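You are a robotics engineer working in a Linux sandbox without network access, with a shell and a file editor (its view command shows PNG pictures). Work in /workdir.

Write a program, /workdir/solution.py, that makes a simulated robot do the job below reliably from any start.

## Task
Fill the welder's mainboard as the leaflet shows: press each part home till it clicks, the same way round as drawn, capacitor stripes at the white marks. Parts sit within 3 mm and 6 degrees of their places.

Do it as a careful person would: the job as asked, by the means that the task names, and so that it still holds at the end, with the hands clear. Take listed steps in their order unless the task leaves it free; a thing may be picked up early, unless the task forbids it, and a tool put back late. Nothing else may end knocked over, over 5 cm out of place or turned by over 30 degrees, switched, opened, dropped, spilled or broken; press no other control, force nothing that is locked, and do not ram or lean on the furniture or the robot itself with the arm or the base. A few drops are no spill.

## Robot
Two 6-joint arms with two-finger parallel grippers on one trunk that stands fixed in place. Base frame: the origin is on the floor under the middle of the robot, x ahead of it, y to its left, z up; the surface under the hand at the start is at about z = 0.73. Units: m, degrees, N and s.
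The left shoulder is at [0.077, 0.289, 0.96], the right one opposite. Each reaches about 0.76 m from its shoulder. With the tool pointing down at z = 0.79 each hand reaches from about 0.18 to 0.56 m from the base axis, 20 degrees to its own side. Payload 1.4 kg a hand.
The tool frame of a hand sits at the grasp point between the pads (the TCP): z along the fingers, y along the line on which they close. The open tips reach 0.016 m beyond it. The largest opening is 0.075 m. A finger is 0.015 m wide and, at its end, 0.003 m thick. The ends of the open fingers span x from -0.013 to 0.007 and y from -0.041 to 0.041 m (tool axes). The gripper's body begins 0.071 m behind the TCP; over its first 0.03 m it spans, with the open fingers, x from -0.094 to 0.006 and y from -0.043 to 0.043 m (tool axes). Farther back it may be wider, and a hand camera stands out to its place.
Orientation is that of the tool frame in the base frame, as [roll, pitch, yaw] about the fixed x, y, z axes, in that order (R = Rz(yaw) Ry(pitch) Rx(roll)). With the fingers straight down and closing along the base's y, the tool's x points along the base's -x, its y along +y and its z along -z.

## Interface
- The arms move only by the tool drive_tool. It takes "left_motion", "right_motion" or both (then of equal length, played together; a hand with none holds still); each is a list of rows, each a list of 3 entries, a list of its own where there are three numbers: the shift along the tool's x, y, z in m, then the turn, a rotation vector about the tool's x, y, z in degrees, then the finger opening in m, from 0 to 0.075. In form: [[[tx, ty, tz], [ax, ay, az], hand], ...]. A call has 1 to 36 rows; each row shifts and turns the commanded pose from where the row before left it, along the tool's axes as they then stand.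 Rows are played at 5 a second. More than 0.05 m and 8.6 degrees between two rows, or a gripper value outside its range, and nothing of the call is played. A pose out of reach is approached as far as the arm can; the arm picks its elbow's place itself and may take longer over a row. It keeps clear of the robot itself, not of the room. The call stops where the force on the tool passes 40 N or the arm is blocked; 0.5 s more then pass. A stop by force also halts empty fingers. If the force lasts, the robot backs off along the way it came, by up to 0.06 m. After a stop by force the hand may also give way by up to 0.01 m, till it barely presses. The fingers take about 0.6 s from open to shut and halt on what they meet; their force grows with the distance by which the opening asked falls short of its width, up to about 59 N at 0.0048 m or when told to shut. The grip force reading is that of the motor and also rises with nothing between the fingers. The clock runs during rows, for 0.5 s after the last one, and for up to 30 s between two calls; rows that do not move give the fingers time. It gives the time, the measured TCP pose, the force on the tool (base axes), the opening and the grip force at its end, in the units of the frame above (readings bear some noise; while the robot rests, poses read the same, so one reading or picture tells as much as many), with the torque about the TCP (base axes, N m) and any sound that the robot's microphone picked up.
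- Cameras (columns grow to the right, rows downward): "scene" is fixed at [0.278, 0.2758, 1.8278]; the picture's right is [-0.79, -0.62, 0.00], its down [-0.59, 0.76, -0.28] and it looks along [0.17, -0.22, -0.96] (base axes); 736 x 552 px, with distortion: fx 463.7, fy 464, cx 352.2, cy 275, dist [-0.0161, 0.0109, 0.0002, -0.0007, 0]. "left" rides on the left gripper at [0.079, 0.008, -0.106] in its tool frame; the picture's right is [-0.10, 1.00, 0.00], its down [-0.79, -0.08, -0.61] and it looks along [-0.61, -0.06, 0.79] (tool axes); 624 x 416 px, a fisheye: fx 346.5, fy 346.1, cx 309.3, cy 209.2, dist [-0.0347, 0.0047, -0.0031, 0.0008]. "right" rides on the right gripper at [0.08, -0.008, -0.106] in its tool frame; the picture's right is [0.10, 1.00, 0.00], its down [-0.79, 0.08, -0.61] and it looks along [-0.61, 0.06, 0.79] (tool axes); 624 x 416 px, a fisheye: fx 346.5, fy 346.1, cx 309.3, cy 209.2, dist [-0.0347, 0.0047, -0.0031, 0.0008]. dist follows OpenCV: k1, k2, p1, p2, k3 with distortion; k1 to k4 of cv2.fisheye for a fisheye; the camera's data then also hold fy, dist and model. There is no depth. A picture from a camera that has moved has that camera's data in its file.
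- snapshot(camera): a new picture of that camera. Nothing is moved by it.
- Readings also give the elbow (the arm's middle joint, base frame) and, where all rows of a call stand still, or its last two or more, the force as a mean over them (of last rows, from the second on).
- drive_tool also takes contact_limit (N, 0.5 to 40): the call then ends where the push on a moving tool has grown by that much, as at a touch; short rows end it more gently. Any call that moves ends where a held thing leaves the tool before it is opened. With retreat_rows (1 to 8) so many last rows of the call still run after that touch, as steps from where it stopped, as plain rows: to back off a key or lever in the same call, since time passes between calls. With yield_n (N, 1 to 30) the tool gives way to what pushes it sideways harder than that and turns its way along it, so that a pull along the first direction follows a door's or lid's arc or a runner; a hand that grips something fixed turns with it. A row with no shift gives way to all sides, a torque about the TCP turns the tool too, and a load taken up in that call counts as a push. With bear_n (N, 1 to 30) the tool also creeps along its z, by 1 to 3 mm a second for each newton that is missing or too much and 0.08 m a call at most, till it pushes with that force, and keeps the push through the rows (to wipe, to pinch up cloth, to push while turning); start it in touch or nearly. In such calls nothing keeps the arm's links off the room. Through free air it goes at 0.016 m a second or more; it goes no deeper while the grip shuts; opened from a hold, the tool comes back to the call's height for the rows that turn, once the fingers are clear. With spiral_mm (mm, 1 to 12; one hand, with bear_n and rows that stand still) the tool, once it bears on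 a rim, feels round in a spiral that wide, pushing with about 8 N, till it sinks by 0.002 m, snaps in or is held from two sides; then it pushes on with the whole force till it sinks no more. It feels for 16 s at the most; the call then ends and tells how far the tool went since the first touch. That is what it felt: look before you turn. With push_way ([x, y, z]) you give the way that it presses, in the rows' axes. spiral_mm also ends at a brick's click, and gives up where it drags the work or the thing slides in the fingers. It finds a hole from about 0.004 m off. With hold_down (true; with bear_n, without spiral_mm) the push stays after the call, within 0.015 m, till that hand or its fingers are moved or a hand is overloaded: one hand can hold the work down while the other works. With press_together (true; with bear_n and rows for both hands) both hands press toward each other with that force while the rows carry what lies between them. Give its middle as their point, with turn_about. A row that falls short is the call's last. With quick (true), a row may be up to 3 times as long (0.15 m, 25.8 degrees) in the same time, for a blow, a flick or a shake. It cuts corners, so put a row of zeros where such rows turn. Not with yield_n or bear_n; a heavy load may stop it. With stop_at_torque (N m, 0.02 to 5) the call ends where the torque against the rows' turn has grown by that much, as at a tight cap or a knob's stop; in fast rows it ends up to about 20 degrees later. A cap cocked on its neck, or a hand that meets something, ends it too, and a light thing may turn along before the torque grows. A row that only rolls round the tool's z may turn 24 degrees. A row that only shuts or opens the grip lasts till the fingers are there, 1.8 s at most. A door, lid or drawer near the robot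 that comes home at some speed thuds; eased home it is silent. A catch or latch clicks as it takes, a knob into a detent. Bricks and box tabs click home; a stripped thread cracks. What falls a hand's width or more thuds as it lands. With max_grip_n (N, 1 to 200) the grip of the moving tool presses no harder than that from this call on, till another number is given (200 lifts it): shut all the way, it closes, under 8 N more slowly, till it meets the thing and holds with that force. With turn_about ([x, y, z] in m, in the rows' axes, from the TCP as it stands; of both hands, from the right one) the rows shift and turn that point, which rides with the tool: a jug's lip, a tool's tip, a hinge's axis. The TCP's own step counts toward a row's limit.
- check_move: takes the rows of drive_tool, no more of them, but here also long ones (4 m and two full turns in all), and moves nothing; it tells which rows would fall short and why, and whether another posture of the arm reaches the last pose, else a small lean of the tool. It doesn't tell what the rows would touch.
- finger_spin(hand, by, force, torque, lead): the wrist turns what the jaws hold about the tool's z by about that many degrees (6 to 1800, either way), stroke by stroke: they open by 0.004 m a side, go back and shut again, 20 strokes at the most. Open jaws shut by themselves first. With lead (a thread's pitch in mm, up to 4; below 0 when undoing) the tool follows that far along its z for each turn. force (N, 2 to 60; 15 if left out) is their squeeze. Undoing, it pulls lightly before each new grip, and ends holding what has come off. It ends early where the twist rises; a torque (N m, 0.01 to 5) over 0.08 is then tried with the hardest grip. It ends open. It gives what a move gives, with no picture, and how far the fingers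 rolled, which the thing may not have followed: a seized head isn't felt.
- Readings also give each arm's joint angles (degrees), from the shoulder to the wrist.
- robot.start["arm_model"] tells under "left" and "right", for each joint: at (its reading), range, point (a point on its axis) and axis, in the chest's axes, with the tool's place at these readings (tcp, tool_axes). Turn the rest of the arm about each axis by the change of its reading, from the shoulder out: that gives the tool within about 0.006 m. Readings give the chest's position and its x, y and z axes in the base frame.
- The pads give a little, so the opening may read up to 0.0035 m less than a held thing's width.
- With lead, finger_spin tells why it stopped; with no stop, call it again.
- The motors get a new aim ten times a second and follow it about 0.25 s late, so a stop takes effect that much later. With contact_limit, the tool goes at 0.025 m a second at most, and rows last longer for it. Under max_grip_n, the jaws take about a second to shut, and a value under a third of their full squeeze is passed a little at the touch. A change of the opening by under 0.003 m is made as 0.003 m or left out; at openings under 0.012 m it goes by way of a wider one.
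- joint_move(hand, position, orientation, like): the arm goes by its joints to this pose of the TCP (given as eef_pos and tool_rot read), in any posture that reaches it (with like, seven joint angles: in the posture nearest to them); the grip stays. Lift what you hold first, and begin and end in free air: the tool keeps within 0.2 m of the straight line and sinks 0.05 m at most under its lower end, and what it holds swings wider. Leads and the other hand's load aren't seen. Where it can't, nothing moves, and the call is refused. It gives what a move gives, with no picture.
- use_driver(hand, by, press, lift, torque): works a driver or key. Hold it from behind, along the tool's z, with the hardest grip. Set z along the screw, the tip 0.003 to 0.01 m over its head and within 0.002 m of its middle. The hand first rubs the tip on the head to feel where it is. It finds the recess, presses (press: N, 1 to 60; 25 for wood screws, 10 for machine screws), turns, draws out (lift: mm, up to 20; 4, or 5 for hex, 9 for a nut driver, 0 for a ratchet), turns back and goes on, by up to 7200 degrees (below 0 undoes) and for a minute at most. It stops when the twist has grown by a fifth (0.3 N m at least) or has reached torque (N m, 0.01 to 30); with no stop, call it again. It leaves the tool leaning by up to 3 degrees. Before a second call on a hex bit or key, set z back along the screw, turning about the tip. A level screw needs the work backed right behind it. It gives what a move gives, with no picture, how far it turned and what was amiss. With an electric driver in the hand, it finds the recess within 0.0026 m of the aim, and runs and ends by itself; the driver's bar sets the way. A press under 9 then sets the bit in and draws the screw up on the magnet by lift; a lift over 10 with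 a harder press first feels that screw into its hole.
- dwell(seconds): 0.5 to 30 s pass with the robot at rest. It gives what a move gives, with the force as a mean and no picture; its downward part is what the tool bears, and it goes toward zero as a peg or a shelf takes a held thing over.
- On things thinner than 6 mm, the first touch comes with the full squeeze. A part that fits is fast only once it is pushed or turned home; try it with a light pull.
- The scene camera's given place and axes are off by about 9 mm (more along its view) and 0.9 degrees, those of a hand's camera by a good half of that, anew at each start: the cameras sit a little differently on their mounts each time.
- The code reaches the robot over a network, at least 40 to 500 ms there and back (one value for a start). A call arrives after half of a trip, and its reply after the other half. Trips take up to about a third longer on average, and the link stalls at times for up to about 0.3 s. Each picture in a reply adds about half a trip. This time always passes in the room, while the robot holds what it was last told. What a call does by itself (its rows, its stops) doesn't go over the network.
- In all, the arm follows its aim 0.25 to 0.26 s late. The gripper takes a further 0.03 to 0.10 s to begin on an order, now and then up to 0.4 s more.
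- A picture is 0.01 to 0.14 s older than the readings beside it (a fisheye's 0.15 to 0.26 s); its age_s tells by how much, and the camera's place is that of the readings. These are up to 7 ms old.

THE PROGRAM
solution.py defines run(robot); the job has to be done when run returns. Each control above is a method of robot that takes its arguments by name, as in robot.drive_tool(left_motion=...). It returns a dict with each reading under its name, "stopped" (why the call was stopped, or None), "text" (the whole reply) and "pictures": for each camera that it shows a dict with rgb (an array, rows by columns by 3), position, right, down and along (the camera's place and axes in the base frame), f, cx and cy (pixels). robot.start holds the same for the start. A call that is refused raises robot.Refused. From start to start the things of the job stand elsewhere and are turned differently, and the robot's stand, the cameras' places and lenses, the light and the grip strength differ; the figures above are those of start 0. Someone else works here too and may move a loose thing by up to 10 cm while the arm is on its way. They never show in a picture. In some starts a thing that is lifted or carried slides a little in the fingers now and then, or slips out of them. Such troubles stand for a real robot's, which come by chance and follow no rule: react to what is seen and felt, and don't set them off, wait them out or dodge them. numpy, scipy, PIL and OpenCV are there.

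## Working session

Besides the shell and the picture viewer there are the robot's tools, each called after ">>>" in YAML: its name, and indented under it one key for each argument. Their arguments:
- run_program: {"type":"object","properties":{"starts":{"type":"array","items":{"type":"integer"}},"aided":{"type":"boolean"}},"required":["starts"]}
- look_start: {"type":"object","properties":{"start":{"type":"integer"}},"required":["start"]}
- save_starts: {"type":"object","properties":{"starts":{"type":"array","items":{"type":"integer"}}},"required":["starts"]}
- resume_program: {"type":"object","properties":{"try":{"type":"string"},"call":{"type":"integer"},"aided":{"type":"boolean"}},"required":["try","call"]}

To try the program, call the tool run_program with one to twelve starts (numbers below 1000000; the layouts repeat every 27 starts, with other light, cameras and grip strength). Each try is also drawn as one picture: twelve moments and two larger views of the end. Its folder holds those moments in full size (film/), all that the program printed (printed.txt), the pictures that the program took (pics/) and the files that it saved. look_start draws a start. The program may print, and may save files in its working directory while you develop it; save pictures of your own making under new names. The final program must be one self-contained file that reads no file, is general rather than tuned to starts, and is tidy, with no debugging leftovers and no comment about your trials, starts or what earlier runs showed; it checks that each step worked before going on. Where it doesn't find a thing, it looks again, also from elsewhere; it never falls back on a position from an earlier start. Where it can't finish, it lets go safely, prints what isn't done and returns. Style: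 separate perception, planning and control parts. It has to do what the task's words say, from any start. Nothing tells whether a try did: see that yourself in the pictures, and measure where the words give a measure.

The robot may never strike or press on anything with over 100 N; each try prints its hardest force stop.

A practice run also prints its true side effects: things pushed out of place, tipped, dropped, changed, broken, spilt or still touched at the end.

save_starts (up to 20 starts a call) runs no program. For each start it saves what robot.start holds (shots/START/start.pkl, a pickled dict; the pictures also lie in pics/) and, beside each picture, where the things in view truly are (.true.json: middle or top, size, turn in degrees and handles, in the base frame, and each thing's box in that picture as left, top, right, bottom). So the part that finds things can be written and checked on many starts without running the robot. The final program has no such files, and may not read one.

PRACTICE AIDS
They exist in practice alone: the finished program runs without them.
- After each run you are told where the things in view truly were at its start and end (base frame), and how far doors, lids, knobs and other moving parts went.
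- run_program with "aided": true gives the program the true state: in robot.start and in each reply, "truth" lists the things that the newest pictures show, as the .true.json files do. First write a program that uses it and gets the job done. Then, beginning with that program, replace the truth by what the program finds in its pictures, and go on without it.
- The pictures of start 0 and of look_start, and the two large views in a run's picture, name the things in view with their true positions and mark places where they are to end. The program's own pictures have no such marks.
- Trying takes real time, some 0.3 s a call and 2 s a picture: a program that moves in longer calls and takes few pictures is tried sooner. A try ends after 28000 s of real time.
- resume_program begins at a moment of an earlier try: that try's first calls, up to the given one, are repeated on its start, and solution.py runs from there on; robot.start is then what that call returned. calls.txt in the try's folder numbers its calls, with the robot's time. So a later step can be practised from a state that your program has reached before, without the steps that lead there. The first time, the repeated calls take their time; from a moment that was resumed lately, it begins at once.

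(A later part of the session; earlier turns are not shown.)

>>> run_program:
  starts: [5,6,7,8,9,10,11,12,13,14,15,16]
  aided: true

```text
start 5: the program ran to its end; ended at 1796 s after 818 calls; force stops 0; side effects: none; picture: runs/015_start5/film.png
truly, at the start (base frame, m): bus capacitor middle [0.579, 0.24, 0.755], turned -72.0 degrees; bus capacitor middle [0.586, 0.305, 0.755], turned -123.0 degrees; bus capacitor middle [0.547, 0.367, 0.755], turned -81.0 degrees; bus capacitor middle [0.563, 0.509, 0.755], turned -124.0 degrees; auxiliary transformer middle [0.65, -0.253, 0.751], turned -128.0 degrees; mains choke middle [0.578, -0.295, 0.753], turned -70.0 degrees; plug-in relay middle [0.504, 0.272, 0.747], turned -91.0 degrees; plug-in relay middle [0.47, 0.324, 0.747], turned -93.0 degrees; diode bridge middle [0.481, 0.398, 0.739], turned -114.0 degrees; clip-on heat sink middle [0.578, -0.202, 0.748], turned -128.0 degrees; clip-on heat sink middle [0.526, -0.295, 0.748], turned -97.0 degrees; gate driver card middle [0.464, -0.338, 0.752], turned -86.0 degrees; gate driver card middle [0.538, -0.433, 0.752], turned -89.0 degrees; board fuse middle [0.38, 0.273, 0.735], turned -129.0 degrees; board fuse middle [0.34, 0.335, 0.735], turned -99.0 degrees; fuse cover middle [0.385, 0.415, 0.742], turned -78.0 degrees
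truly, at the end (base frame, m): bus capacitor middle [0.594, 0.106, 0.785], turned -90.0 degrees; bus capacitor middle [0.594, 0.054, 0.785], turned -91.0 degrees; bus capacitor middle [0.594, 0.002, 0.785], turned -91.0 degrees; bus capacitor middle [0.594, 0.158, 0.785], turned -89.0 degrees; auxiliary transformer middle [0.599, -0.259, 0.748], turned -84.0 degrees; mains choke middle [0.594, -0.118, 0.784], turned -91.0 degrees; plug-in relay middle [0.532, 0.112, 0.778], turned -90.0 degrees; plug-in relay middle [0.532, 0.16, 0.778], turned -90.0 degrees; diode bridge middle [0.532, 0.06, 0.771], turned -90.0 degrees; clip-on heat sink middle [0.532, -0.04, 0.778], turned -89.0 degrees; clip-on heat sink middle [0.532, 0.008, 0.778], turned -91.0 degrees; gate driver card middle [0.504, -0.106, 0.783], turned -90.0 degrees; gate driver card middle [0.544, -0.106, 0.783], turned -90.0 degrees; board fuse middle [0.455, 0.15, 0.772], turned -90.0 degrees; board fuse middle [0.482, 0.15, 0.771], turned -90.0 degrees; fuse cover middle [0.468, 0.15, 0.772], turned -90.0 degrees
Not seated: T1
cpu 217 C5:put:back L1:put:back T1:Dropped T1:no:plan C4:1

start 6: the program ran to its end; ended at 1620 s after 751 calls; force stops 0; side effects: none; picture: runs/015_start6/film.png
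truly, at the start (base frame, m): bus capacitor middle [0.606, 0.257, 0.755], turned -110.0 degrees; bus capacitor middle [0.56, 0.353, 0.755], turned -73.0 degrees; bus capacitor middle [0.502, 0.405, 0.755], turned -87.0 degrees; bus capacitor middle [0.584, 0.498, 0.755], turned -80.0 degrees; auxiliary transformer middle [0.541, -0.247, 0.751], turned -100.0 degrees; mains choke middle [0.603, -0.23, 0.753], turned -113.0 degrees; plug-in relay middle [0.503, 0.227, 0.747], turned -90.0 degrees; plug-in relay middle [0.478, 0.287, 0.747], turned -117.0 degrees; diode bridge middle [0.542, 0.286, 0.739], turned -122.0 degrees; clip-on heat sink middle [0.42, -0.25, 0.748], turned -83.0 degrees; clip-on heat sink middle [0.595, -0.31, 0.748], turned -100.0 degrees; gate driver card middle [0.465, -0.292, 0.752], turned -71.0 degrees; gate driver card middle [0.467, -0.365, 0.752], turned -113.0 degrees; board fuse middle [0.346, 0.152, 0.735], turned -54.0 degrees; board fuse middle [0.413, 0.344, 0.735], turned -102.0 degrees; fuse cover middle [0.378, 0.479, 0.742], turned -114.0 degrees
truly, at the end (base frame, m): bus capacitor middle [0.594, 0.106, 0.785], turned -91.0 degrees; bus capacitor middle [0.594, 0.054, 0.785], turned -90.0 degrees; bus capacitor middle [0.594, 0.002, 0.785], turned -92.0 degrees; bus capacitor middle [0.594, 0.158, 0.785], turned -88.0 degrees; auxiliary transformer middle [0.594, -0.058, 0.783], turned -91.0 degrees; mains choke middle [0.594, -0.118, 0.784], turned -91.0 degrees; plug-in relay middle [0.532, 0.16, 0.778], turned -90.0 degrees; plug-in relay middle [0.532, 0.112, 0.778], turned -90.0 degrees; diode bridge middle [0.532, 0.06, 0.771], turned -90.0 degrees; clip-on heat sink middle [0.532, 0.008, 0.778], turned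 -90.0 degrees; clip-on heat sink middle [0.532, -0.04, 0.778], turned -90.0 degrees; gate driver card middle [0.544, -0.106, 0.783], turned -91.0 degrees; gate driver card middle [0.504, -0.106, 0.783], turned -91.0 degrees; board fuse middle [0.482, 0.15, 0.771], turned -90.0 degrees; board fuse middle [0.455, 0.15, 0.771], turned -90.0 degrees; fuse cover middle [0.468, 0.15, 0.772], turned -90.0 degrees
All parts are seated.
cpu 228 C5:put:back C4:1

start 7: the program ran to its end; ended at 1670 s after 847 calls; force stops 5, the hardest at 40 N; side effects: none; picture: runs/015_start7/film.png
truly, at the start (base frame, m): bus capacitor middle [0.564, 0.273, 0.755], turned -72.0 degrees; bus capacitor middle [0.619, 0.34, 0.755], turned -83.0 degrees; bus capacitor middle [0.524, 0.391, 0.755], turned -85.0 degrees; bus capacitor middle [0.572, 0.447, 0.755], turned -101.0 degrees; auxiliary transformer middle [0.611, -0.254, 0.751], turned -70.0 degrees; mains choke middle [0.551, -0.236, 0.753], turned -55.0 degrees; plug-in relay middle [0.39, 0.221, 0.747], turned -73.0 degrees; plug-in relay middle [0.471, 0.297, 0.747], turned -102.0 degrees; diode bridge middle [0.426, 0.399, 0.739], turned -68.0 degrees; clip-on heat sink middle [0.393, -0.201, 0.748], turned -66.0 degrees; clip-on heat sink middle [0.446, -0.2, 0.748], turned -72.0 degrees; gate driver card middle [0.546, -0.3, 0.752], turned -122.0 degrees; gate driver card middle [0.531, -0.382, 0.752], turned -71.0 degrees; board fuse middle [0.359, 0.159, 0.735], turned -117.0 degrees; board fuse middle [0.336, 0.317, 0.735], turned -99.0 degrees; fuse cover middle [0.499, 0.491, 0.742], turned -87.0 degrees
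truly, at the end (base frame, m): bus capacitor middle [0.594, 0.054, 0.785], turned -90.0 degrees; bus capacitor middle [0.594, 0.106, 0.785], turned -90.0 degrees; bus capacitor middle [0.595, 0.001, 0.785], turned -91.0 degrees; bus capacitor middle [0.699, 0.057, 0.755], turned -78.0 degrees; auxiliary transformer middle [0.594, -0.058, 0.783], turned -91.0 degrees; mains choke middle [0.594, -0.118, 0.784], turned -92.0 degrees; plug-in relay middle [0.532, 0.16, 0.778], turned -90.0 degrees; plug-in relay middle [0.532, 0.112, 0.778], turned -89.0 degrees; diode bridge middle [0.532, 0.06, 0.771], turned -90.0 degrees; clip-on heat sink middle [0.532, 0.008, 0.778], turned -90.0 degrees; clip-on heat sink middle [0.532, -0.04, 0.778], turned -90.0 degrees; gate driver card middle [0.504, -0.106, 0.783], turned -89.0 degrees; gate driver card middle [0.544, -0.106, 0.783], turned -90.0 degrees; board fuse middle [0.482, 0.15, 0.772], turned -90.0 degrees; board fuse middle [0.455, 0.149, 0.771], turned -90.0 degrees; fuse cover middle [0.468, 0.15, 0.772], turned -90.0 degrees
Not seated: C1
cpu 343 F2:1 C4:put:back C4:Halted C3:1 C1:no:plan

start 8: the program ran to its end; ended at 3101 s after 1267 calls; force stops 1, the hardest at 40 N; side effects: none; picture: runs/015_start8/film.png
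truly, at the start (base frame, m): bus capacitor middle [0.556, 0.268, 0.755], turned -99.0 degrees; bus capacitor middle [0.668, 0.341, 0.755], turned -76.0 degrees; bus capacitor middle [0.545, 0.328, 0.755], turned -99.0 degrees; bus capacitor middle [0.62, 0.484, 0.755], turned -103.0 degrees; auxiliary transformer middle [0.57, -0.227, 0.751], turned -53.0 degrees; mains choke middle [0.608, -0.291, 0.753], turned -113.0 degrees; plug-in relay middle [0.503, 0.264, 0.747], turned -114.0 degrees; plug-in relay middle [0.595, 0.334, 0.747], turned -79.0 degrees; diode bridge middle [0.363, 0.263, 0.739], turned -50.0 degrees; clip-on heat sink middle [0.392, -0.202, 0.748], turned -88.0 degrees; clip-on heat sink middle [0.434, -0.314, 0.748], turned -96.0 degrees; gate driver card middle [0.35, -0.391, 0.752], turned -81.0 degrees; gate driver card middle [0.486, -0.265, 0.752], turned -116.0 degrees; board fuse middle [0.384, 0.204, 0.735], turned -100.0 degrees; board fuse middle [0.487, 0.337, 0.735], turned -68.0 degrees; fuse cover middle [0.538, 0.444, 0.742], turned -96.0 degrees
truly, at the end (base frame, m): bus capacitor middle [0.545, 0.279, 0.755], turned -108.0 degrees; bus capacitor middle [0.668, 0.341, 0.755], turned -76.0 degrees; bus capacitor middle [0.545, 0.328, 0.755], turned -99.0 degrees; bus capacitor middle [0.62, 0.484, 0.755], turned -103.0 degrees; auxiliary transformer middle [0.57, -0.227, 0.751], turned -53.0 degrees; mains choke middle [0.608, -0.291, 0.753], turned -113.0 degrees; plug-in relay middle [0.454, 0.212, 0.758], turned -131.0 degrees; plug-in relay middle [0.595, 0.334, 0.747], turned -79.0 degrees; diode bridge middle [0.415, 0.227, 0.744], turned 160.0 degrees; clip-on heat sink middle [0.438, -0.207, 0.748], turned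 -124.0 degrees; clip-on heat sink middle [0.434, -0.314, 0.748], turned -96.0 degrees; gate driver card middle [0.364, -0.173, 0.752], turned -124.0 degrees; gate driver card middle [0.486, -0.265, 0.752], turned -116.0 degrees; board fuse middle [0.384, 0.204, 0.735], turned -100.0 degrees; board fuse middle [0.443, 0.321, 0.735], turned -123.0 degrees; fuse cover middle [0.538, 0.444, 0.742], turned -96.0 degrees
Not seated: F1, F2, F1 F2, D1, K2, K1, X1, X2, C5, C6, Q1, Q2, G1, G2, L1, T1, C4, C3, C2, C1
cpu 1130 F2:put:back D1:put:back D1:no:plan K2:put:back X1:no:plan X2:no:plan C5:put:back C5:put:back C6:put:back C6:put:back C6:put:back C6:put:back Q2:put:back Q2:put:back G1:put:back G1:put:back G2:put:back G2:put:back G2:put:back

start 9: the program ran to its end; ended at 1530 s after 763 calls; force stops 1, the hardest at 40 N; side effects: none; picture: runs/015_start9/film.png
truly, at the start (base frame, m): bus capacitor middle [0.62, 0.266, 0.755], turned -118.0 degrees; bus capacitor middle [0.676, 0.206, 0.755], turned -80.0 degrees; bus capacitor middle [0.503, 0.383, 0.755], turned -67.0 degrees; bus capacitor middle [0.575, 0.507, 0.755], turned -97.0 degrees; auxiliary transformer middle [0.624, -0.199, 0.751], turned -119.0 degrees; mains choke middle [0.609, -0.336, 0.753], turned -61.0 degrees; plug-in relay middle [0.402, 0.179, 0.747], turned -119.0 degrees; plug-in relay middle [0.575, 0.344, 0.747], turned -57.0 degrees; diode bridge middle [0.543, 0.268, 0.739], turned -107.0 degrees; clip-on heat sink middle [0.542, -0.256, 0.748], turned -114.0 degrees; clip-on heat sink middle [0.469, -0.302, 0.748], turned -86.0 degrees; gate driver card middle [0.416, -0.302, 0.752], turned -90.0 degrees; gate driver card middle [0.638, -0.401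, 0.752], turned -110.0 degrees; board fuse middle [0.301, 0.134, 0.735], turned -60.0 degrees; board fuse middle [0.331, 0.3, 0.735], turned -118.0 degrees; fuse cover middle [0.501, 0.485, 0.742], turned -78.0 degrees
truly, at the end (base frame, m): bus capacitor middle [0.595, 0.106, 0.785], turned -90.0 degrees; bus capacitor middle [0.595, 0.158, 0.785], turned -91.0 degrees; bus capacitor middle [0.594, 0.002, 0.785], turned -93.0 degrees; bus capacitor middle [0.594, 0.054, 0.785], turned -90.0 degrees; auxiliary transformer middle [0.594, -0.058, 0.783], turned -91.0 degrees; mains choke middle [0.594, -0.118, 0.784], turned -91.0 degrees; plug-in relay middle [0.532, 0.16, 0.778], turned -91.0 degrees; plug-in relay middle [0.532, 0.112, 0.778], turned -90.0 degrees; diode bridge middle [0.532, 0.06, 0.771], turned -90.0 degrees; clip-on heat sink middle [0.532, 0.008, 0.778], turned -90.0 degrees; clip-on heat sink middle [0.532, -0.04, 0.778], turned -90.0 degrees; gate driver card middle [0.544, -0.106, 0.783], turned -91.0 degrees; gate driver card middle [0.504, -0.106, 0.783], turned -90.0 degrees; board fuse middle [0.455, 0.15, 0.771], turned -90.0 degrees; board fuse middle [0.482, 0.149, 0.771], turned -90.0 degrees; fuse cover middle [0.468, 0.15, 0.772], turned -90.0 degrees
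All parts are seated.
cpu 215 X1:put:back C5:1

start 10: the program ran to its end; ended at 1440 s after 788 calls; force stops 0; side effects: none; picture: runs/015_start10/film.png
truly, at the start (base frame, m): bus capacitor middle [0.629, 0.257, 0.755], turned -85.0 degrees; bus capacitor middle [0.57, 0.281, 0.755], turned -78.0 degrees; bus capacitor middle [0.583, 0.386, 0.755], turned -76.0 degrees; bus capacitor middle [0.521, 0.388, 0.755], turned -65.0 degrees; auxiliary transformer middle [0.632, -0.255, 0.751], turned -125.0 degrees; mains choke middle [0.591, -0.336, 0.753], turned -116.0 degrees; plug-in relay middle [0.41, 0.171, 0.747], turned -89.0 degrees; plug-in relay middle [0.516, 0.313, 0.747], turned -66.0 degrees; diode bridge middle [0.385, 0.348, 0.739], turned -108.0 degrees; clip-on heat sink middle [0.516, -0.232, 0.748], turned -74.0 degrees; clip-on heat sink middle [0.475, -0.248, 0.748], turned -88.0 degrees; gate driver card middle [0.419, -0.267, 0.752], turned -92.0 degrees; gate driver card middle [0.541, -0.329, 0.752], turned -111.0 degrees; board fuse middle [0.352, 0.176, 0.735], turned -102.0 degrees; board fuse middle [0.462, 0.312, 0.735], turned -71.0 degrees; fuse cover middle [0.56, 0.479, 0.742], turned -119.0 degrees
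truly, at the end (base frame, m): bus capacitor middle [0.594, 0.158, 0.785], turned -89.0 degrees; bus capacitor middle [0.594, 0.054, 0.785], turned -89.0 degrees; bus capacitor middle [0.594, 0.106, 0.785], turned -89.0 degrees; bus capacitor middle [0.594, 0.002, 0.785], turned -90.0 degrees; auxiliary transformer middle [0.594, -0.058, 0.783], turned -91.0 degrees; mains choke middle [0.594, -0.118, 0.784], turned -92.0 degrees; plug-in relay middle [0.532, 0.16, 0.778], turned -90.0 degrees; plug-in relay middle [0.532, 0.112, 0.778], turned -90.0 degrees; diode bridge middle [0.532, 0.06, 0.771], turned -90.0 degrees; clip-on heat sink middle [0.532, -0.04, 0.778], turned -90.0 degrees; clip-on heat sink middle [0.532, 0.008, 0.778], turned -90.0 degrees; gate driver card middle [0.504, -0.106, 0.783], turned -89.0 degrees; gate driver card middle [0.544, -0.106, 0.783], turned -91.0 degrees; board fuse middle [0.482, 0.15, 0.771], turned -90.0 degrees; board fuse middle [0.455, 0.15, 0.771], turned -90.0 degrees; fuse cover middle [0.468, 0.15, 0.772], turned -90.0 degrees
All parts are seated.
cpu 203 F2:1 C5:put:back C6:1 L1:1 C4:1

start 11: the program ran to its end; ended at 1484 s after 791 calls; force stops 2, the hardest at 40 N; side effects: none; picture: runs/015_start11/film.png
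truly, at the start (base frame, m): bus capacitor middle [0.62, 0.242, 0.755], turned -62.0 degrees; bus capacitor middle [0.571, 0.347, 0.755], turned -104.0 degrees; bus capacitor middle [0.592, 0.415, 0.755], turned -102.0 degrees; bus capacitor middle [0.543, 0.486, 0.755], turned -55.0 degrees; auxiliary transformer middle [0.568, -0.196, 0.751], turned -88.0 degrees; mains choke middle [0.586, -0.28, 0.753], turned -73.0 degrees; plug-in relay middle [0.557, 0.245, 0.747], turned -65.0 degrees; plug-in relay middle [0.389, 0.245, 0.747], turned -64.0 degrees; diode bridge middle [0.334, 0.26, 0.739], turned -88.0 degrees; clip-on heat sink middle [0.418, -0.215, 0.748], turned -78.0 degrees; clip-on heat sink middle [0.465, -0.244, 0.748], turned -88.0 degrees; gate driver card middle [0.454, -0.361, 0.752], turned -72.0 degrees; gate driver card middle [0.578, -0.387, 0.752], turned -64.0 degrees; board fuse middle [0.5, 0.293, 0.735], turned -57.0 degrees; board fuse middle [0.476, 0.236, 0.735], turned -103.0 degrees; fuse cover middle [0.446, 0.445, 0.742], turned -80.0 degrees
truly, at the end (base frame, m): bus capacitor middle [0.594, 0.054, 0.785], turned -90.0 degrees; bus capacitor middle [0.594, 0.002, 0.785], turned -91.0 degrees; bus capacitor middle [0.595, 0.106, 0.785], turned -88.0 degrees; bus capacitor middle [0.594, 0.158, 0.785], turned -88.0 degrees; auxiliary transformer middle [0.594, -0.058, 0.783], turned -89.0 degrees; mains choke middle [0.594, -0.118, 0.784], turned -92.0 degrees; plug-in relay middle [0.532, 0.112, 0.778], turned -90.0 degrees; plug-in relay middle [0.532, 0.16, 0.778], turned -91.0 degrees; diode bridge middle [0.532, 0.06, 0.771], turned -90.0 degrees; clip-on heat sink middle [0.532, 0.008, 0.778], turned -90.0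 degrees; clip-on heat sink middle [0.532, -0.04, 0.778], turned -89.0 degrees; gate driver card middle [0.504, -0.106, 0.783], turned -90.0 degrees; gate driver card middle [0.544, -0.106, 0.783], turned -91.0 degrees; board fuse middle [0.482, 0.149, 0.771], turned -90.0 degrees; board fuse middle [0.455, 0.15, 0.771], turned -90.0 degrees; fuse cover middle [0.468, 0.15, 0.772], turned -90.0 degrees
All parts are seated.
cpu 319 X1:put:back X1:Halted G2:1 L1:1

start 12: the program ran to its end; ended at 2108 s after 995 calls; force stops 0; side effects: none; picture: runs/015_start12/film.png
truly, at the start (base frame, m): bus capacitor middle [0.595, 0.271, 0.755], turned -63.0 degrees; bus capacitor middle [0.588, 0.362, 0.755], turned -93.0 degrees; bus capacitor middle [0.593, 0.425, 0.755], turned -61.0 degrees; bus capacitor middle [0.55, 0.491, 0.755], turned -75.0 degrees; auxiliary transformer middle [0.631, -0.199, 0.751], turned -104.0 degrees; mains choke middle [0.562, -0.255, 0.753], turned -82.0 degrees; plug-in relay middle [0.531, 0.231, 0.747], turned -86.0 degrees; plug-in relay middle [0.48, 0.345, 0.747], turned -82.0 degrees; diode bridge middle [0.338, 0.281, 0.739], turned -99.0 degrees; clip-on heat sink middle [0.448, -0.222, 0.748], turned -57.0 degrees; clip-on heat sink middle [0.614, -0.275, 0.748], turned -58.0 degrees; gate driver card middle [0.506, -0.331, 0.752], turned -94.0 degrees; gate driver card middle [0.545, -0.428, 0.752], turned -117.0 degrees; board fuse middle [0.314, 0.139, 0.735], turned -106.0 degrees; board fuse middle [0.444, 0.376, 0.735], turned -88.0 degrees; fuse cover middle [0.342, 0.399, 0.742], turned -96.0 degrees
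truly, at the end (base frame, m): bus capacitor middle [0.595, 0.106, 0.785], turned -91.0 degrees; bus capacitor middle [0.594, 0.002, 0.785], turned -89.0 degrees; bus capacitor middle [0.528, 0.319, 0.747], turned -15.0 degrees; bus capacitor middle [0.595, 0.053, 0.785], turned -89.0 degrees; auxiliary transformer middle [0.594, -0.058, 0.783], turned -91.0 degrees; mains choke middle [0.547, -0.251, 0.753], turned -90.0 degrees; plug-in relay middle [0.532, 0.16, 0.778], turned -91.0 degrees; plug-in relay middle [0.532, 0.112, 0.778], turned -90.0 degrees; diode bridge middle [0.532, 0.06, 0.771], turned -90.0 degrees; clip-on heat sink middle [0.532, 0.008, 0.778], turned -90.0 degrees; clip-on heat sink middle [0.532, -0.04, 0.778], turned -90.0 degrees; gate driver card middle [0.46, -0.271, 0.736], turned -88.0 degrees; gate driver card middle [0.544, -0.106, 0.783], turned -91.0 degrees; board fuse middle [0.482, 0.15, 0.771], turned -90.0 degrees; board fuse middle [0.455, 0.15, 0.771], turned -90.0 degrees; fuse cover middle [0.468, 0.15, 0.772], turned -90.0 degrees
Not seated: G2, L1, C1
cpu 592 G2:put:back G2:no:plan L1:Dropped L1:no:plan C3:put:back C3:put:back C1:no:plan

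start 13: the program ran to its end; ended at 1236 s after 706 calls; force stops 0; side effects: none; picture: runs/015_start13/film.png
truly, at the start (base frame, m): bus capacitor middle [0.561, 0.251, 0.755], turned -84.0 degrees; bus capacitor middle [0.57, 0.341, 0.755], turned -86.0 degrees; bus capacitor middle [0.503, 0.382, 0.755], turned -94.0 degrees; bus capacitor middle [0.538, 0.451, 0.755], turned -119.0 degrees; auxiliary transformer middle [0.62, -0.211, 0.751], turned -73.0 degrees; mains choke middle [0.537, -0.251, 0.753], turned -58.0 degrees; plug-in relay middle [0.485, 0.267, 0.747], turned -111.0 degrees; plug-in relay middle [0.465, 0.33, 0.747], turned -77.0 degrees; diode bridge middle [0.428, 0.409, 0.739], turned -104.0 degrees; clip-on heat sink middle [0.44, -0.216, 0.748], turned -84.0 degrees; clip-on heat sink middle [0.39, -0.291, 0.748], turned -103.0 degrees; gate driver card middle [0.463, -0.365, 0.752], turned -103.0 degrees; gate driver card middle [0.67, -0.338, 0.752], turned -53.0 degrees; board fuse middle [0.293, 0.136, 0.735], turned -69.0 degrees; board fuse middle [0.401, 0.303, 0.735], turned -96.0 degrees; fuse cover middle [0.372, 0.482, 0.742], turned -103.0 degrees
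truly, at the end (base frame, m): bus capacitor middle [0.595, 0.158, 0.785], turned -90.0 degrees; bus capacitor middle [0.594, 0.054, 0.785], turned -90.0 degrees; bus capacitor middle [0.594, 0.002, 0.785], turned -91.0 degrees; bus capacitor middle [0.595, 0.106, 0.785], turned -90.0 degrees; auxiliary transformer middle [0.594, -0.058, 0.783], turned -91.0 degrees; mains choke middle [0.594, -0.118, 0.784], turned -91.0 degrees; plug-in relay middle [0.532, 0.112, 0.778], turned -89.0 degrees; plug-in relay middle [0.532, 0.16, 0.778], turned -90.0 degrees; diode bridge middle [0.532, 0.06, 0.771], turned -90.0 degrees; clip-on heat sink middle [0.532, 0.008, 0.778], turned -91.0 degrees; clip-on heat sink middle [0.532, -0.04, 0.778], turned -90.0 degrees; gate driver card middle [0.544, -0.106, 0.783], turned -90.0 degrees; gate driver card middle [0.504, -0.106, 0.783], turned -89.0 degrees; board fuse middle [0.455, 0.15, 0.771], turned -90.0 degrees; board fuse middle [0.482, 0.15, 0.771], turned -90.0 degrees; fuse cover middle [0.468, 0.15, 0.772], turned -90.0 degrees
All parts are seated.
cpu 184 F1:1 F2:2 Q2:1 C4:1

start 14: the program ran to its end; ended at 1829 s after 828 calls; force stops 0; side effects: none; picture: runs/015_start14/film.png
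truly, at the start (base frame, m): bus capacitor middle [0.669, 0.217, 0.755], turned -108.0 degrees; bus capacitor middle [0.65, 0.303, 0.755], turned -58.0 degrees; bus capacitor middle [0.633, 0.383, 0.755], turned -86.0 degrees; bus capacitor middle [0.522, 0.42, 0.755], turned -87.0 degrees; auxiliary transformer middle [0.6, -0.201, 0.751], turned -121.0 degrees; mains choke middle [0.633, -0.294, 0.753], turned -79.0 degrees; plug-in relay middle [0.577, 0.245, 0.747], turned -70.0 degrees; plug-in relay middle [0.367, 0.3, 0.747], turned -94.0 degrees; diode bridge middle [0.371, 0.399, 0.739], turned -76.0 degrees; clip-on heat sink middle [0.477, -0.235, 0.748], turned -97.0 degrees; clip-on heat sink middle [0.356, -0.166, 0.748], turned -94.0 degrees; gate driver card middle [0.425, -0.259, 0.752], turned -51.0 degrees; gate driver card middle [0.594, -0.301, 0.752], turned -86.0 degrees; board fuse middle [0.469, 0.255, 0.735], turned -71.0 degrees; board fuse middle [0.541, 0.359, 0.735], turned -100.0 degrees; fuse cover middle [0.429, 0.474, 0.742], turned -114.0 degrees
truly, at the end (base frame, m): bus capacitor middle [0.594, 0.158, 0.785], turned -90.0 degrees; bus capacitor middle [0.595, 0.106, 0.785], turned -90.0 degrees; bus capacitor middle [0.594, 0.054, 0.785], turned -90.0 degrees; bus capacitor middle [0.594, 0.002, 0.785], turned -91.0 degrees; auxiliary transformer middle [0.594, -0.058, 0.783], turned -91.0 degrees; mains choke middle [0.594, -0.118, 0.784], turned -92.0 degrees; plug-in relay middle [0.532, 0.16, 0.778], turned -90.0 degrees; plug-in relay middle [0.532, 0.112, 0.778], turned -88.0 degrees; diode bridge middle [0.532, 0.06, 0.771], turned -90.0 degrees; clip-on heat sink middle [0.532, -0.04, 0.778], turned -90.0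 degrees; clip-on heat sink middle [0.532, 0.008, 0.778], turned -89.0 degrees; gate driver card middle [0.544, -0.106, 0.783], turned -90.0 degrees; gate driver card middle [0.518, -0.241, 0.736], turned -91.0 degrees; board fuse middle [0.482, 0.15, 0.771], turned -90.0 degrees; board fuse middle [0.455, 0.15, 0.771], turned -90.0 degrees; fuse cover middle [0.468, 0.15, 0.772], turned -90.0 degrees
Not seated: G2
cpu 293 C5:put:back G2:put:back L1:2 C4:1

start 15: the program ran to its end; ended at 1400 s after 764 calls; force stops 0; side effects: none; picture: runs/015_start15/film.png
truly, at the start (base frame, m): bus capacitor middle [0.628, 0.273, 0.755], turned -64.0 degrees; bus capacitor middle [0.626, 0.345, 0.755], turned -70.0 degrees; bus capacitor middle [0.562, 0.39, 0.755], turned -116.0 degrees; bus capacitor middle [0.53, 0.455, 0.755], turned -119.0 degrees; auxiliary transformer middle [0.532, -0.247, 0.751], turned -76.0 degrees; mains choke middle [0.599, -0.293, 0.753], turned -99.0 degrees; plug-in relay middle [0.558, 0.296, 0.747], turned -102.0 degrees; plug-in relay middle [0.497, 0.3, 0.747], turned -108.0 degrees; diode bridge middle [0.372, 0.41, 0.739], turned -94.0 degrees; clip-on heat sink middle [0.387, -0.214, 0.748], turned -81.0 degrees; clip-on heat sink middle [0.596, -0.221, 0.748], turned -124.0 degrees; gate driver card middle [0.607, -0.362, 0.752], turned -127.0 degrees; gate driver card middle [0.418, -0.284, 0.752], turned -99.0 degrees; board fuse middle [0.425, 0.27, 0.735], turned -128.0 degrees; board fuse middle [0.312, 0.243, 0.735], turned -107.0 degrees; fuse cover middle [0.45, 0.483, 0.742], turned -101.0 degrees
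truly, at the end (base frame, m): bus capacitor middle [0.594, 0.054, 0.785], turned -90.0 degrees; bus capacitor middle [0.594, 0.106, 0.785], turned -89.0 degrees; bus capacitor middle [0.594, 0.002, 0.785], turned -90.0 degrees; bus capacitor middle [0.594, 0.158, 0.785], turned -89.0 degrees; auxiliary transformer middle [0.594, -0.058, 0.783], turned -91.0 degrees; mains choke middle [0.516, -0.344, 0.739], turned -107.0 degrees; plug-in relay middle [0.532, 0.112, 0.778], turned -90.0 degrees; plug-in relay middle [0.532, 0.16, 0.778], turned -91.0 degrees; diode bridge middle [0.532, 0.06, 0.771], turned -90.0 degrees; clip-on heat sink middle [0.532, 0.008, 0.778], turned -91.0 degrees; clip-on heat sink middle [0.596, -0.221, 0.748], turned -124.0 degrees; gate driver card middle [0.504, -0.106, 0.783], turned -91.0 degrees; gate driver card middle [0.544, -0.106, 0.783], turned -91.0 degrees; board fuse middle [0.482, 0.15, 0.771], turned -90.0 degrees; board fuse middle [0.455, 0.15, 0.771], turned -90.0 degrees; fuse cover middle [0.468, 0.15, 0.772], turned -90.0 degrees
Not seated: Q2, L1
cpu 254 F2:put:back Q2:no:plan L1:Dropped L1:no:plan T1:1 C4:2

start 16: the program ran to its end; ended at 1472 s after 787 calls; force stops 0; side effects: none; picture: runs/015_start16/film.png
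truly, at the start (base frame, m): bus capacitor middle [0.569, 0.256, 0.755], turned -97.0 degrees; bus capacitor middle [0.599, 0.337, 0.755], turned -77.0 degrees; bus capacitor middle [0.521, 0.394, 0.755], turned -87.0 degrees; bus capacitor middle [0.544, 0.452, 0.755], turned -114.0 degrees; auxiliary transformer middle [0.57, -0.238, 0.751], turned -68.0 degrees; mains choke middle [0.568, -0.309, 0.753], turned -73.0 degrees; plug-in relay middle [0.471, 0.235, 0.747], turned -99.0 degrees; plug-in relay middle [0.36, 0.274, 0.747], turned -56.0 degrees; diode bridge middle [0.394, 0.395, 0.739], turned -99.0 degrees; clip-on heat sink middle [0.404, -0.095, 0.748], turned -77.0 degrees; clip-on heat sink middle [0.432, -0.317, 0.748], turned -60.0 degrees; gate driver card middle [0.472, -0.357, 0.752], turned -87.0 degrees; gate driver card middle [0.519, -0.375, 0.752], turned -96.0 degrees; board fuse middle [0.399, 0.185, 0.735], turned -86.0 degrees; board fuse middle [0.475, 0.33, 0.735], turned -66.0 degrees; fuse cover middle [0.401, 0.507, 0.742], turned -56.0 degrees
truly, at the end (base frame, m): bus capacitor middle [0.594, 0.001, 0.785], turned -90.0 degrees; bus capacitor middle [0.595, 0.158, 0.785], turned -89.0 degrees; bus capacitor middle [0.595, 0.106, 0.785], turned -91.0 degrees; bus capacitor middle [0.594, 0.053, 0.785], turned -91.0 degrees; auxiliary transformer middle [0.594, -0.058, 0.783], turned -91.0 degrees; mains choke middle [0.594, -0.118, 0.784], turned -91.0 degrees; plug-in relay middle [0.532, 0.16, 0.778], turned -91.0 degrees; plug-in relay middle [0.532, 0.112, 0.778], turned -91.0 degrees; diode bridge middle [0.532, 0.06, 0.771], turned -91.0 degrees; clip-on heat sink middle [0.532, -0.04, 0.778], turned -90.0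 degrees; clip-on heat sink middle [0.532, 0.008, 0.778], turned -92.0 degrees; gate driver card middle [0.504, -0.106, 0.783], turned -90.0 degrees; gate driver card middle [0.544, -0.106, 0.783], turned -91.0 degrees; board fuse middle [0.455, 0.15, 0.771], turned -90.0 degrees; board fuse middle [0.482, 0.15, 0.771], turned -90.0 degrees; fuse cover middle [0.468, 0.15, 0.772], turned -90.0 degrees
All parts are seated.
cpu 222 Q1:2 L1:1 C4:put:back C4:1
```

```bash
cd /workdir; cp -r dev/src dev/src_015; cp solution.py dev/sol_015.py; head -60 runs/015_start8/say.txt | cut -c1-170; grep -h "heard" runs/015_start*/say.txt | cut -c6- | sort | uniq -c | sort -rn
```

```text
  29 missing {'snubber': -1}
  29 PLAN F1 left tilt 20 side 0 cost 0.9 [0.468 0.341 0.729] 
  31 look True [] [11.7 -4.5 -6.   0.1 -0.3 -0.4] 0.59
  31 PLAN F1 left tilt 20 side 0 cost 0.9 [0.48  0.336 0.723] 
  34 look True [] [ 2.7  0.9 -2.2  0.3 -0.5  5.3] 0.65
  36 down [ 0.9  1.  -3.1  0.2 -0.4  0.4] [ 4.6 -0.2 -0.1  0.3 -0.1 -3.1] 0.37
  36 PLAN F1 left tilt 25 side 0 cost 3.0 [0.483 0.337 0.721] 
  39 look True [] [ 0.1  0.9 -0.8  0.3 -0.4 -0. ] 0.59
  41 down [ 1.2  0.4 -3.6 -0.1  0.   0.4] [ 5.9  0.1 -0.2  0.4 -0.1 -3.8] 0.42
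  45 down [-1.1  0.1 -4.1 -0.1  0.2  0. ] [-4.5 -8.1 -0.3  0.1 -0.2  1.4] 0.18
  45 PLAN F1 left tilt 20 side 0 cost 5.5 [0.367 0.212 0.729] 
  48 look False [('fuse', array([0.441, 0.073, 0.73 ]))] [0. 0. 0. 0. 0. 0.] 0.92
  48 PLAN F2 left tilt 15 side 0 cost 0.3 [0.481 0.34  0.725] 
  51 look True [] [ 1.  -3.2 -3.7  0.2  0.  -2.4] 0.74
  53 down [-0.3 -2.3 -5.8 -0.2  0.5 -0.2] [ 5.6 -0.6 -0.1  0.2  0.  -2. ] 0.54
  57 down [ 3.3 -1.4 -5.6 -0.  -0.6 -0.2] [-3.2 -1.9 -0.4  0.2  0.  -3. ] 0.4
  57 PLAN F2 left tilt 25 side 0 cost 3.0 [0.488 0.337 0.727] 
  60 look True [] [-5.   1.4 -6.   0.4 -0.3  0.5] 0.68
  62 down [-0.9  1.8 -3.1 -0.1 -0.2  0.3] [ 5.  -0.9 -0.2  0.5  0.  -4.1] 0.41
  66 down [-1.   0.3 -3.3 -0.1  0.2  0.3] [-1.6 -5.9 -0.2 -0.4 -0.3  2.3] 0.17
  66 PLAN F2 left tilt 20 side 0 cost 4.1 [0.487 0.337 0.725] 
  69 look True [] [-6.1 -0.6 -2.3  0.3 -0.3  3.6] 0.62
  71 down [-0.8 -0.8 -4.   0.1  0.1 -0.1] [ 3.5 -0.6 -0.2  0.5 -0.  -4.6] 0.42
  76 down [-1.5 -0.5 -2.7 -0.1  0.4 -0. ] [-0.6 -1.  -0.8  0.3 -0.1 -2.1] 0.41
  78 shut 36.9 [-0.6  0.3  0.6 -0.1 -0.2  0.4]
  83 hover  [-1.5 -0.8 23.6] [-0.3  3.  -2.1] b0.18 p0.48 -0.3 free0.48 [ 0.6 -0.8 -0. ]  
  85 hover  [-0.6  2.8 11.7] [ 0.  -0.5  0.1] b0.15 p0.33 -0.2 free0.42 [ 0.9 -1.1 -0. ]  
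  86 aim    [-1.4  2.9  8.9] [-0.1 -0.3 -0. ]   
  88 touch  [ 1.8 -3.4 -7.3] [-1.8 -1.3 -0.1]   
  89 F6     [  7.3 -14.  -25.4] [-2.5 -1.2 -0.1]   F-1.0
  91 end    [  6.3 -13.8 -24.8] [-2.5 -1.6  0.4] b0.27 p0.00 -0.0 free0.00 [-0. -0.  0.]  
  95 hover  [-0.8  3.4 20.8] [ 0.  -1.8  1. ] b0.14 p0.55 -0.6 free0.57 [ 1.9 -2.1 -0. ]  
  97 hover  [-3.3  1.6 12.3] [ 0.  -0.2  0. ] b0.15 p0.53 -0.4 free0.51 [-0.6  0.1  0. ]  
  98 aim    [-0.8  1.2  8.5] [ 0.3 -0.8  0. ]   
 100 touch  [  4.3  -6.8 -10. ] [-1.8 -2.  -0. ]   
 101 F6     [ 10.1 -17.7 -27.6] [-2.2 -1.  -0. ]   F-1.0
 103 end    [ 10.  -17.  -27.8] [-2.1  0.6 -1.3] b0.25 p0.97 -0.5  
 107 hover  [-1.3  4.2 23.5] [ 0.6 -2.1  2.2] b0.16 p0.48 -0.5 free0.54 [ 3.4 -3.3 -0. ]  
 109 hover  [-3.8  1.5 12.7] [0.3 0.6 0.1] b0.17 p0.53 -0.4 free0.58 [ 0.7 -1.  -0. ]  
 112 aim    [-0.7  1.3  7.6] [ 0.1 -0.3 -0.1]   
 114 touch  [ 3.4 -5.  -6.7] [-1.6 -1.3 -0. ]   
 115 F6     [  9.6 -19.9 -24.7] [-2.8 -1.5  0. ]   F-1.1
 117 end    [  8.3 -19.8 -30.7] [-2.6  1.5 -2.4] b0.22 p0.76 -6.6  
 119 RESULT F2 put back
 126 PLAN F2 left tilt 15 side 0 cost 6.3 [0.439 0.32  0.73 ] 
 128 look True [('fuse', array([0.377, 0.211, 0.73 ]))] [-2.1  2.6 -5.4  0.1 -0.3 10.4] 0.63
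 130 down [ 1.6  0.5 -3.2 -0.1  0.   0.2] [ 2.9 -2.3 -0.2  0.1 -0.1 -2.3] 0.4
 134 down [-1.6 -0.8 -1.6  0.1  0.3  0. ] [ 0.   0.5 -0.4  0.1 -0.  -1.8] 0.25
 134 PLAN D1 left tilt 30 side 1 cost 0.5 [0.356 0.266 0.729] 
 137 look True [] [ 2.4  2.5 -4.3 -0.1 -0.   0. ] 0.92
 139 down [ 1.  -0.3 -3.  -0.1 -0.4 -0.2] [ 4.4 -1.  -1.7  0.3  2.  -1.9] 0.92
 142 down [ 0.3  1.5 -3.3  0.1 -0.3  0.3] [ 1.4 -0.6  0.3  0.3  1.9 -0.4] 0.92
 144 shut 33.3 [-1.2 -0.6 -0.3 -0.5  0.3 -0.1]
 149 hover  [-4.3 -2.2 26.8] [-7.   4.8  0.1] b0.12 p0.77 0.5  
 151 hover  [-5.4 -2.3 15. ] [-6.8  4.1  0.2] b0.10 p0.84 0.5  
 152 aim    [-4.3 -2.5 10.2] [-6.9  3.8 -0.1]   
 154 touch  [-3.3 -5.6  2.1] [-7.7  3.6 -0.2]   
 157 sweep  [23.5 24.6  2.1] [-3.2  2.8 -2.1] b0.12 p0.82 0.4  
 158 end    [23.5 24.6  2. ] [-3.2  2.9 -2.1] b0.11 p0.82 0.4  
 163 hover  [-3.  -8.2 16.1] [-7.7  4.1  0.6] b0.10 p0.79 0.4  
    212 heard  snap
      1 heard  thud, thud
```

```bash
cd /workdir; for s in 5 12 15; do echo == $s; grep -B14 -A6 "Dropped" runs/015_start$s/say.txt | cut -c1-170; done
```

```text
== 5
 609 heard  snap
 609 !! stopped in row 7 (right hand): the arm was blocked; the commanded pose is now the measured one []
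 609 RESULT L1 0
 613 PLAN T1 right tilt 50 side 0 cost 5.2 [ 0.663 -0.226  0.726] DETOUR
 615 look True [] [-1.1  1.6  2.6  0.1  0.7  0. ] 0.81
 617 down [-1.7 -0.7 -6.2 -0.   0.4  0.2] [ 1.1 -0.2 -0.2  0.4  1.   0.1] 0.79
 619 down [-2.8 -0.4 -7.9  0.1  0.6 -0.3] [ 1.4 -0.9 -0.7  0.   0.7  0. ] 0.82
 622 shut 34.4 [ 0.1  0.1 -0.3  0.4 -0.   0.2]
 633 PLAN T1 right tilt 40 side 1 cost 2.4 [ 0.559 -0.239  0.729] 
 635 look True [] [-1.2 -3.5 -2.   0.  -0.4  0.3] 0.95
 637 down [-0.3  1.  -7.3  0.1  0.4  0. ] [ 1.4  0.1 -1.6  0.3 -0.2  0.1] 0.95
 640 down [-0.3  1.1 -4.9 -0.2  0.2  0.1] [-0.4 -1.4  0.5  0.2  0.  -0.7] 0.95
 642 shut 43.4 [ 0.2 -1.8  0.3 -0.3  0.  -0.1]
 643 !! stopped in row 11 (right hand): the held thing left the tool; the commanded pose is now the measured one []
 645 RESULT T1 Dropped
 646 search
 679 RESULT T1 no plan
 679 PLAN C4 left tilt 40 side 0 cost 2.8 [0.538 0.391 0.725] 
 681 look True [] [ 0.7 -1.5  3.4 -0.3  0.1  0. ] 0.95
 683 down [-2.7  2.3 -5.3  0.2  0.2  0. ] [-0.3  0.2  1.6  0.4  0.3 -0. ] 0.94
 686 down [-3.3  1.3 -6.7 -0.   0.3 -0. ] [-0.9  0.2  0.7  0.4  0.3  0.3] 0.89
== 12
 467 F19    [ 1.9 -6.5 -7.5] [-1.2 -1.   2.4]   F23.7
 468 !! stopped in row 7 (right hand): the arm was blocked; the commanded pose is now the measured one []
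 469 end    [-0.6 -0.7 -0.3] [ 0.5  1.1 -0. ] b0.63 p0.55 1.9 free0.69 [-3.7  0.1  3.6]  
 473 RESULT G2 put back
 482 PLAN G2 right tilt 25 side -1 cost 1.6 [ 0.484 -0.278  0.724] 
 484 look False [] [0. 0. 0. 0. 0. 0.] 0.0
 484 search
 518 RESULT G2 no plan
 518 PLAN L1 right tilt 35 side 1 cost 1.2 [ 0.566 -0.267  0.716] 
 521 look True [] [-2.2 -0.   6.4  0.3 -0.9 -1. ] 0.56
 523 down [ 1.2 -0.5  0.5 -0.  -0.6  0. ] [ 1.5  0.1  0.1  0.5 -1.2  0.5] 0.62
 526 down [-0.1  0.4 -2.6  0.1  0.2  0.1] [-0.4  0.2 -0.1  0.4 -0.8 -0.1] 0.74
 529 shut 35.9 [ 0.3  0.6  0.7 -0.1 -0.1  0.1]
 530 !! stopped in row 11 (right hand): the held thing left the tool; the commanded pose is now the measured one []
 532 RESULT L1 Dropped
 533 search
 561 !! None ['out of reach, approached as far as the arm can: row 4 (row 4: joint 4 at its end (1 is at the shoulder); short by 0.011 m and 0.0 degrees)']
 567 RESULT L1 no plan
 567 PLAN T1 right tilt 40 side 0 cost 7.7 [ 0.629 -0.213  0.722] DETOUR
 570 look True [] [ 4.3  0.4  0.2  0.7 -1.5  0.5] 0.93
 572 down [ 3.5  1.2  3.4  0.5 -1.2 -0.2] [ 1.4  1.   2.2  0.1 -0.1 -4.7] 0.91
== 15
 522 heard  snap
 522 F13    [ 0.8 -3.3 -1.6] [-0.5 -0.4  0.2]  SNAP F18.1
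 523 RESULT G2 0
 525 PLAN L1 right tilt 50 side 0 cost 8.0 [ 0.62  -0.263  0.727] DETOUR
 527 look True [] [-1.7  1.   1.8  0.3 -0.4  0.1] 0.6
 529 down [ 0.3  1.3 -4.3  0.  -0.3  0.1] [ 0.3 -1.6 -3.   0.1 -1.3 -0.7] 0.74
 531 down [-0.2 -0.  -3.9 -0.1  0.2  0.2] [ 0.5  0.1  1.1  0.4 -1.   0.9] 0.73
 533 shut 32.2 [-0.7 -0.4  0.8  0.4  0.4  0. ]
 542 PLAN L1 right tilt 40 side 1 cost 2.1 [ 0.561 -0.32   0.73 ] 
 544 look True [] [-2.   0.9 -1.8  0.3 -1.  -0.7] 0.59
 546 down [-2.2 -1.8 -5.7 -0.3  0.4 -0.4] [ 0.9  1.3 -2.7  0.4 -1.8  0.2] 0.7
 550 down [-0.2  0.2 -4.6 -0.1  0.2 -0.1] [ 0.5 -0.6  1.3  0.8 -1.3  0.8] 0.81
 552 shut 35.8 [-0.5  0.7  1.   0.4  0.4  0.2]
 553 !! stopped in row 10 (right hand): the held thing left the tool; the commanded pose is now the measured one []
 556 RESULT L1 Dropped
 557 RESULT L1 no plan
 557 PLAN T1 right tilt 40 side 1 cost 2.8 [ 0.547 -0.222  0.728] 
 559 look True [('heat sink', array([ 0.611, -0.191,  0.726]))] [-0.3 -0.3  0.6  1.3 -0.8  0.9] 0.95
 559 PLAN T1 right tilt 40 side 1 cost 2.8 [ 0.546 -0.222  0.729] 
 562 look True [] [-0.6  0.6  0.   0.1  0.2  0. ] 0.95
 564 down [ 0.7 -1.1 -4.8 -0.1  0.1 -0.1] [ 0.1  0.1 -1.6  0.4 -0.2  0.1] 0.91
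```

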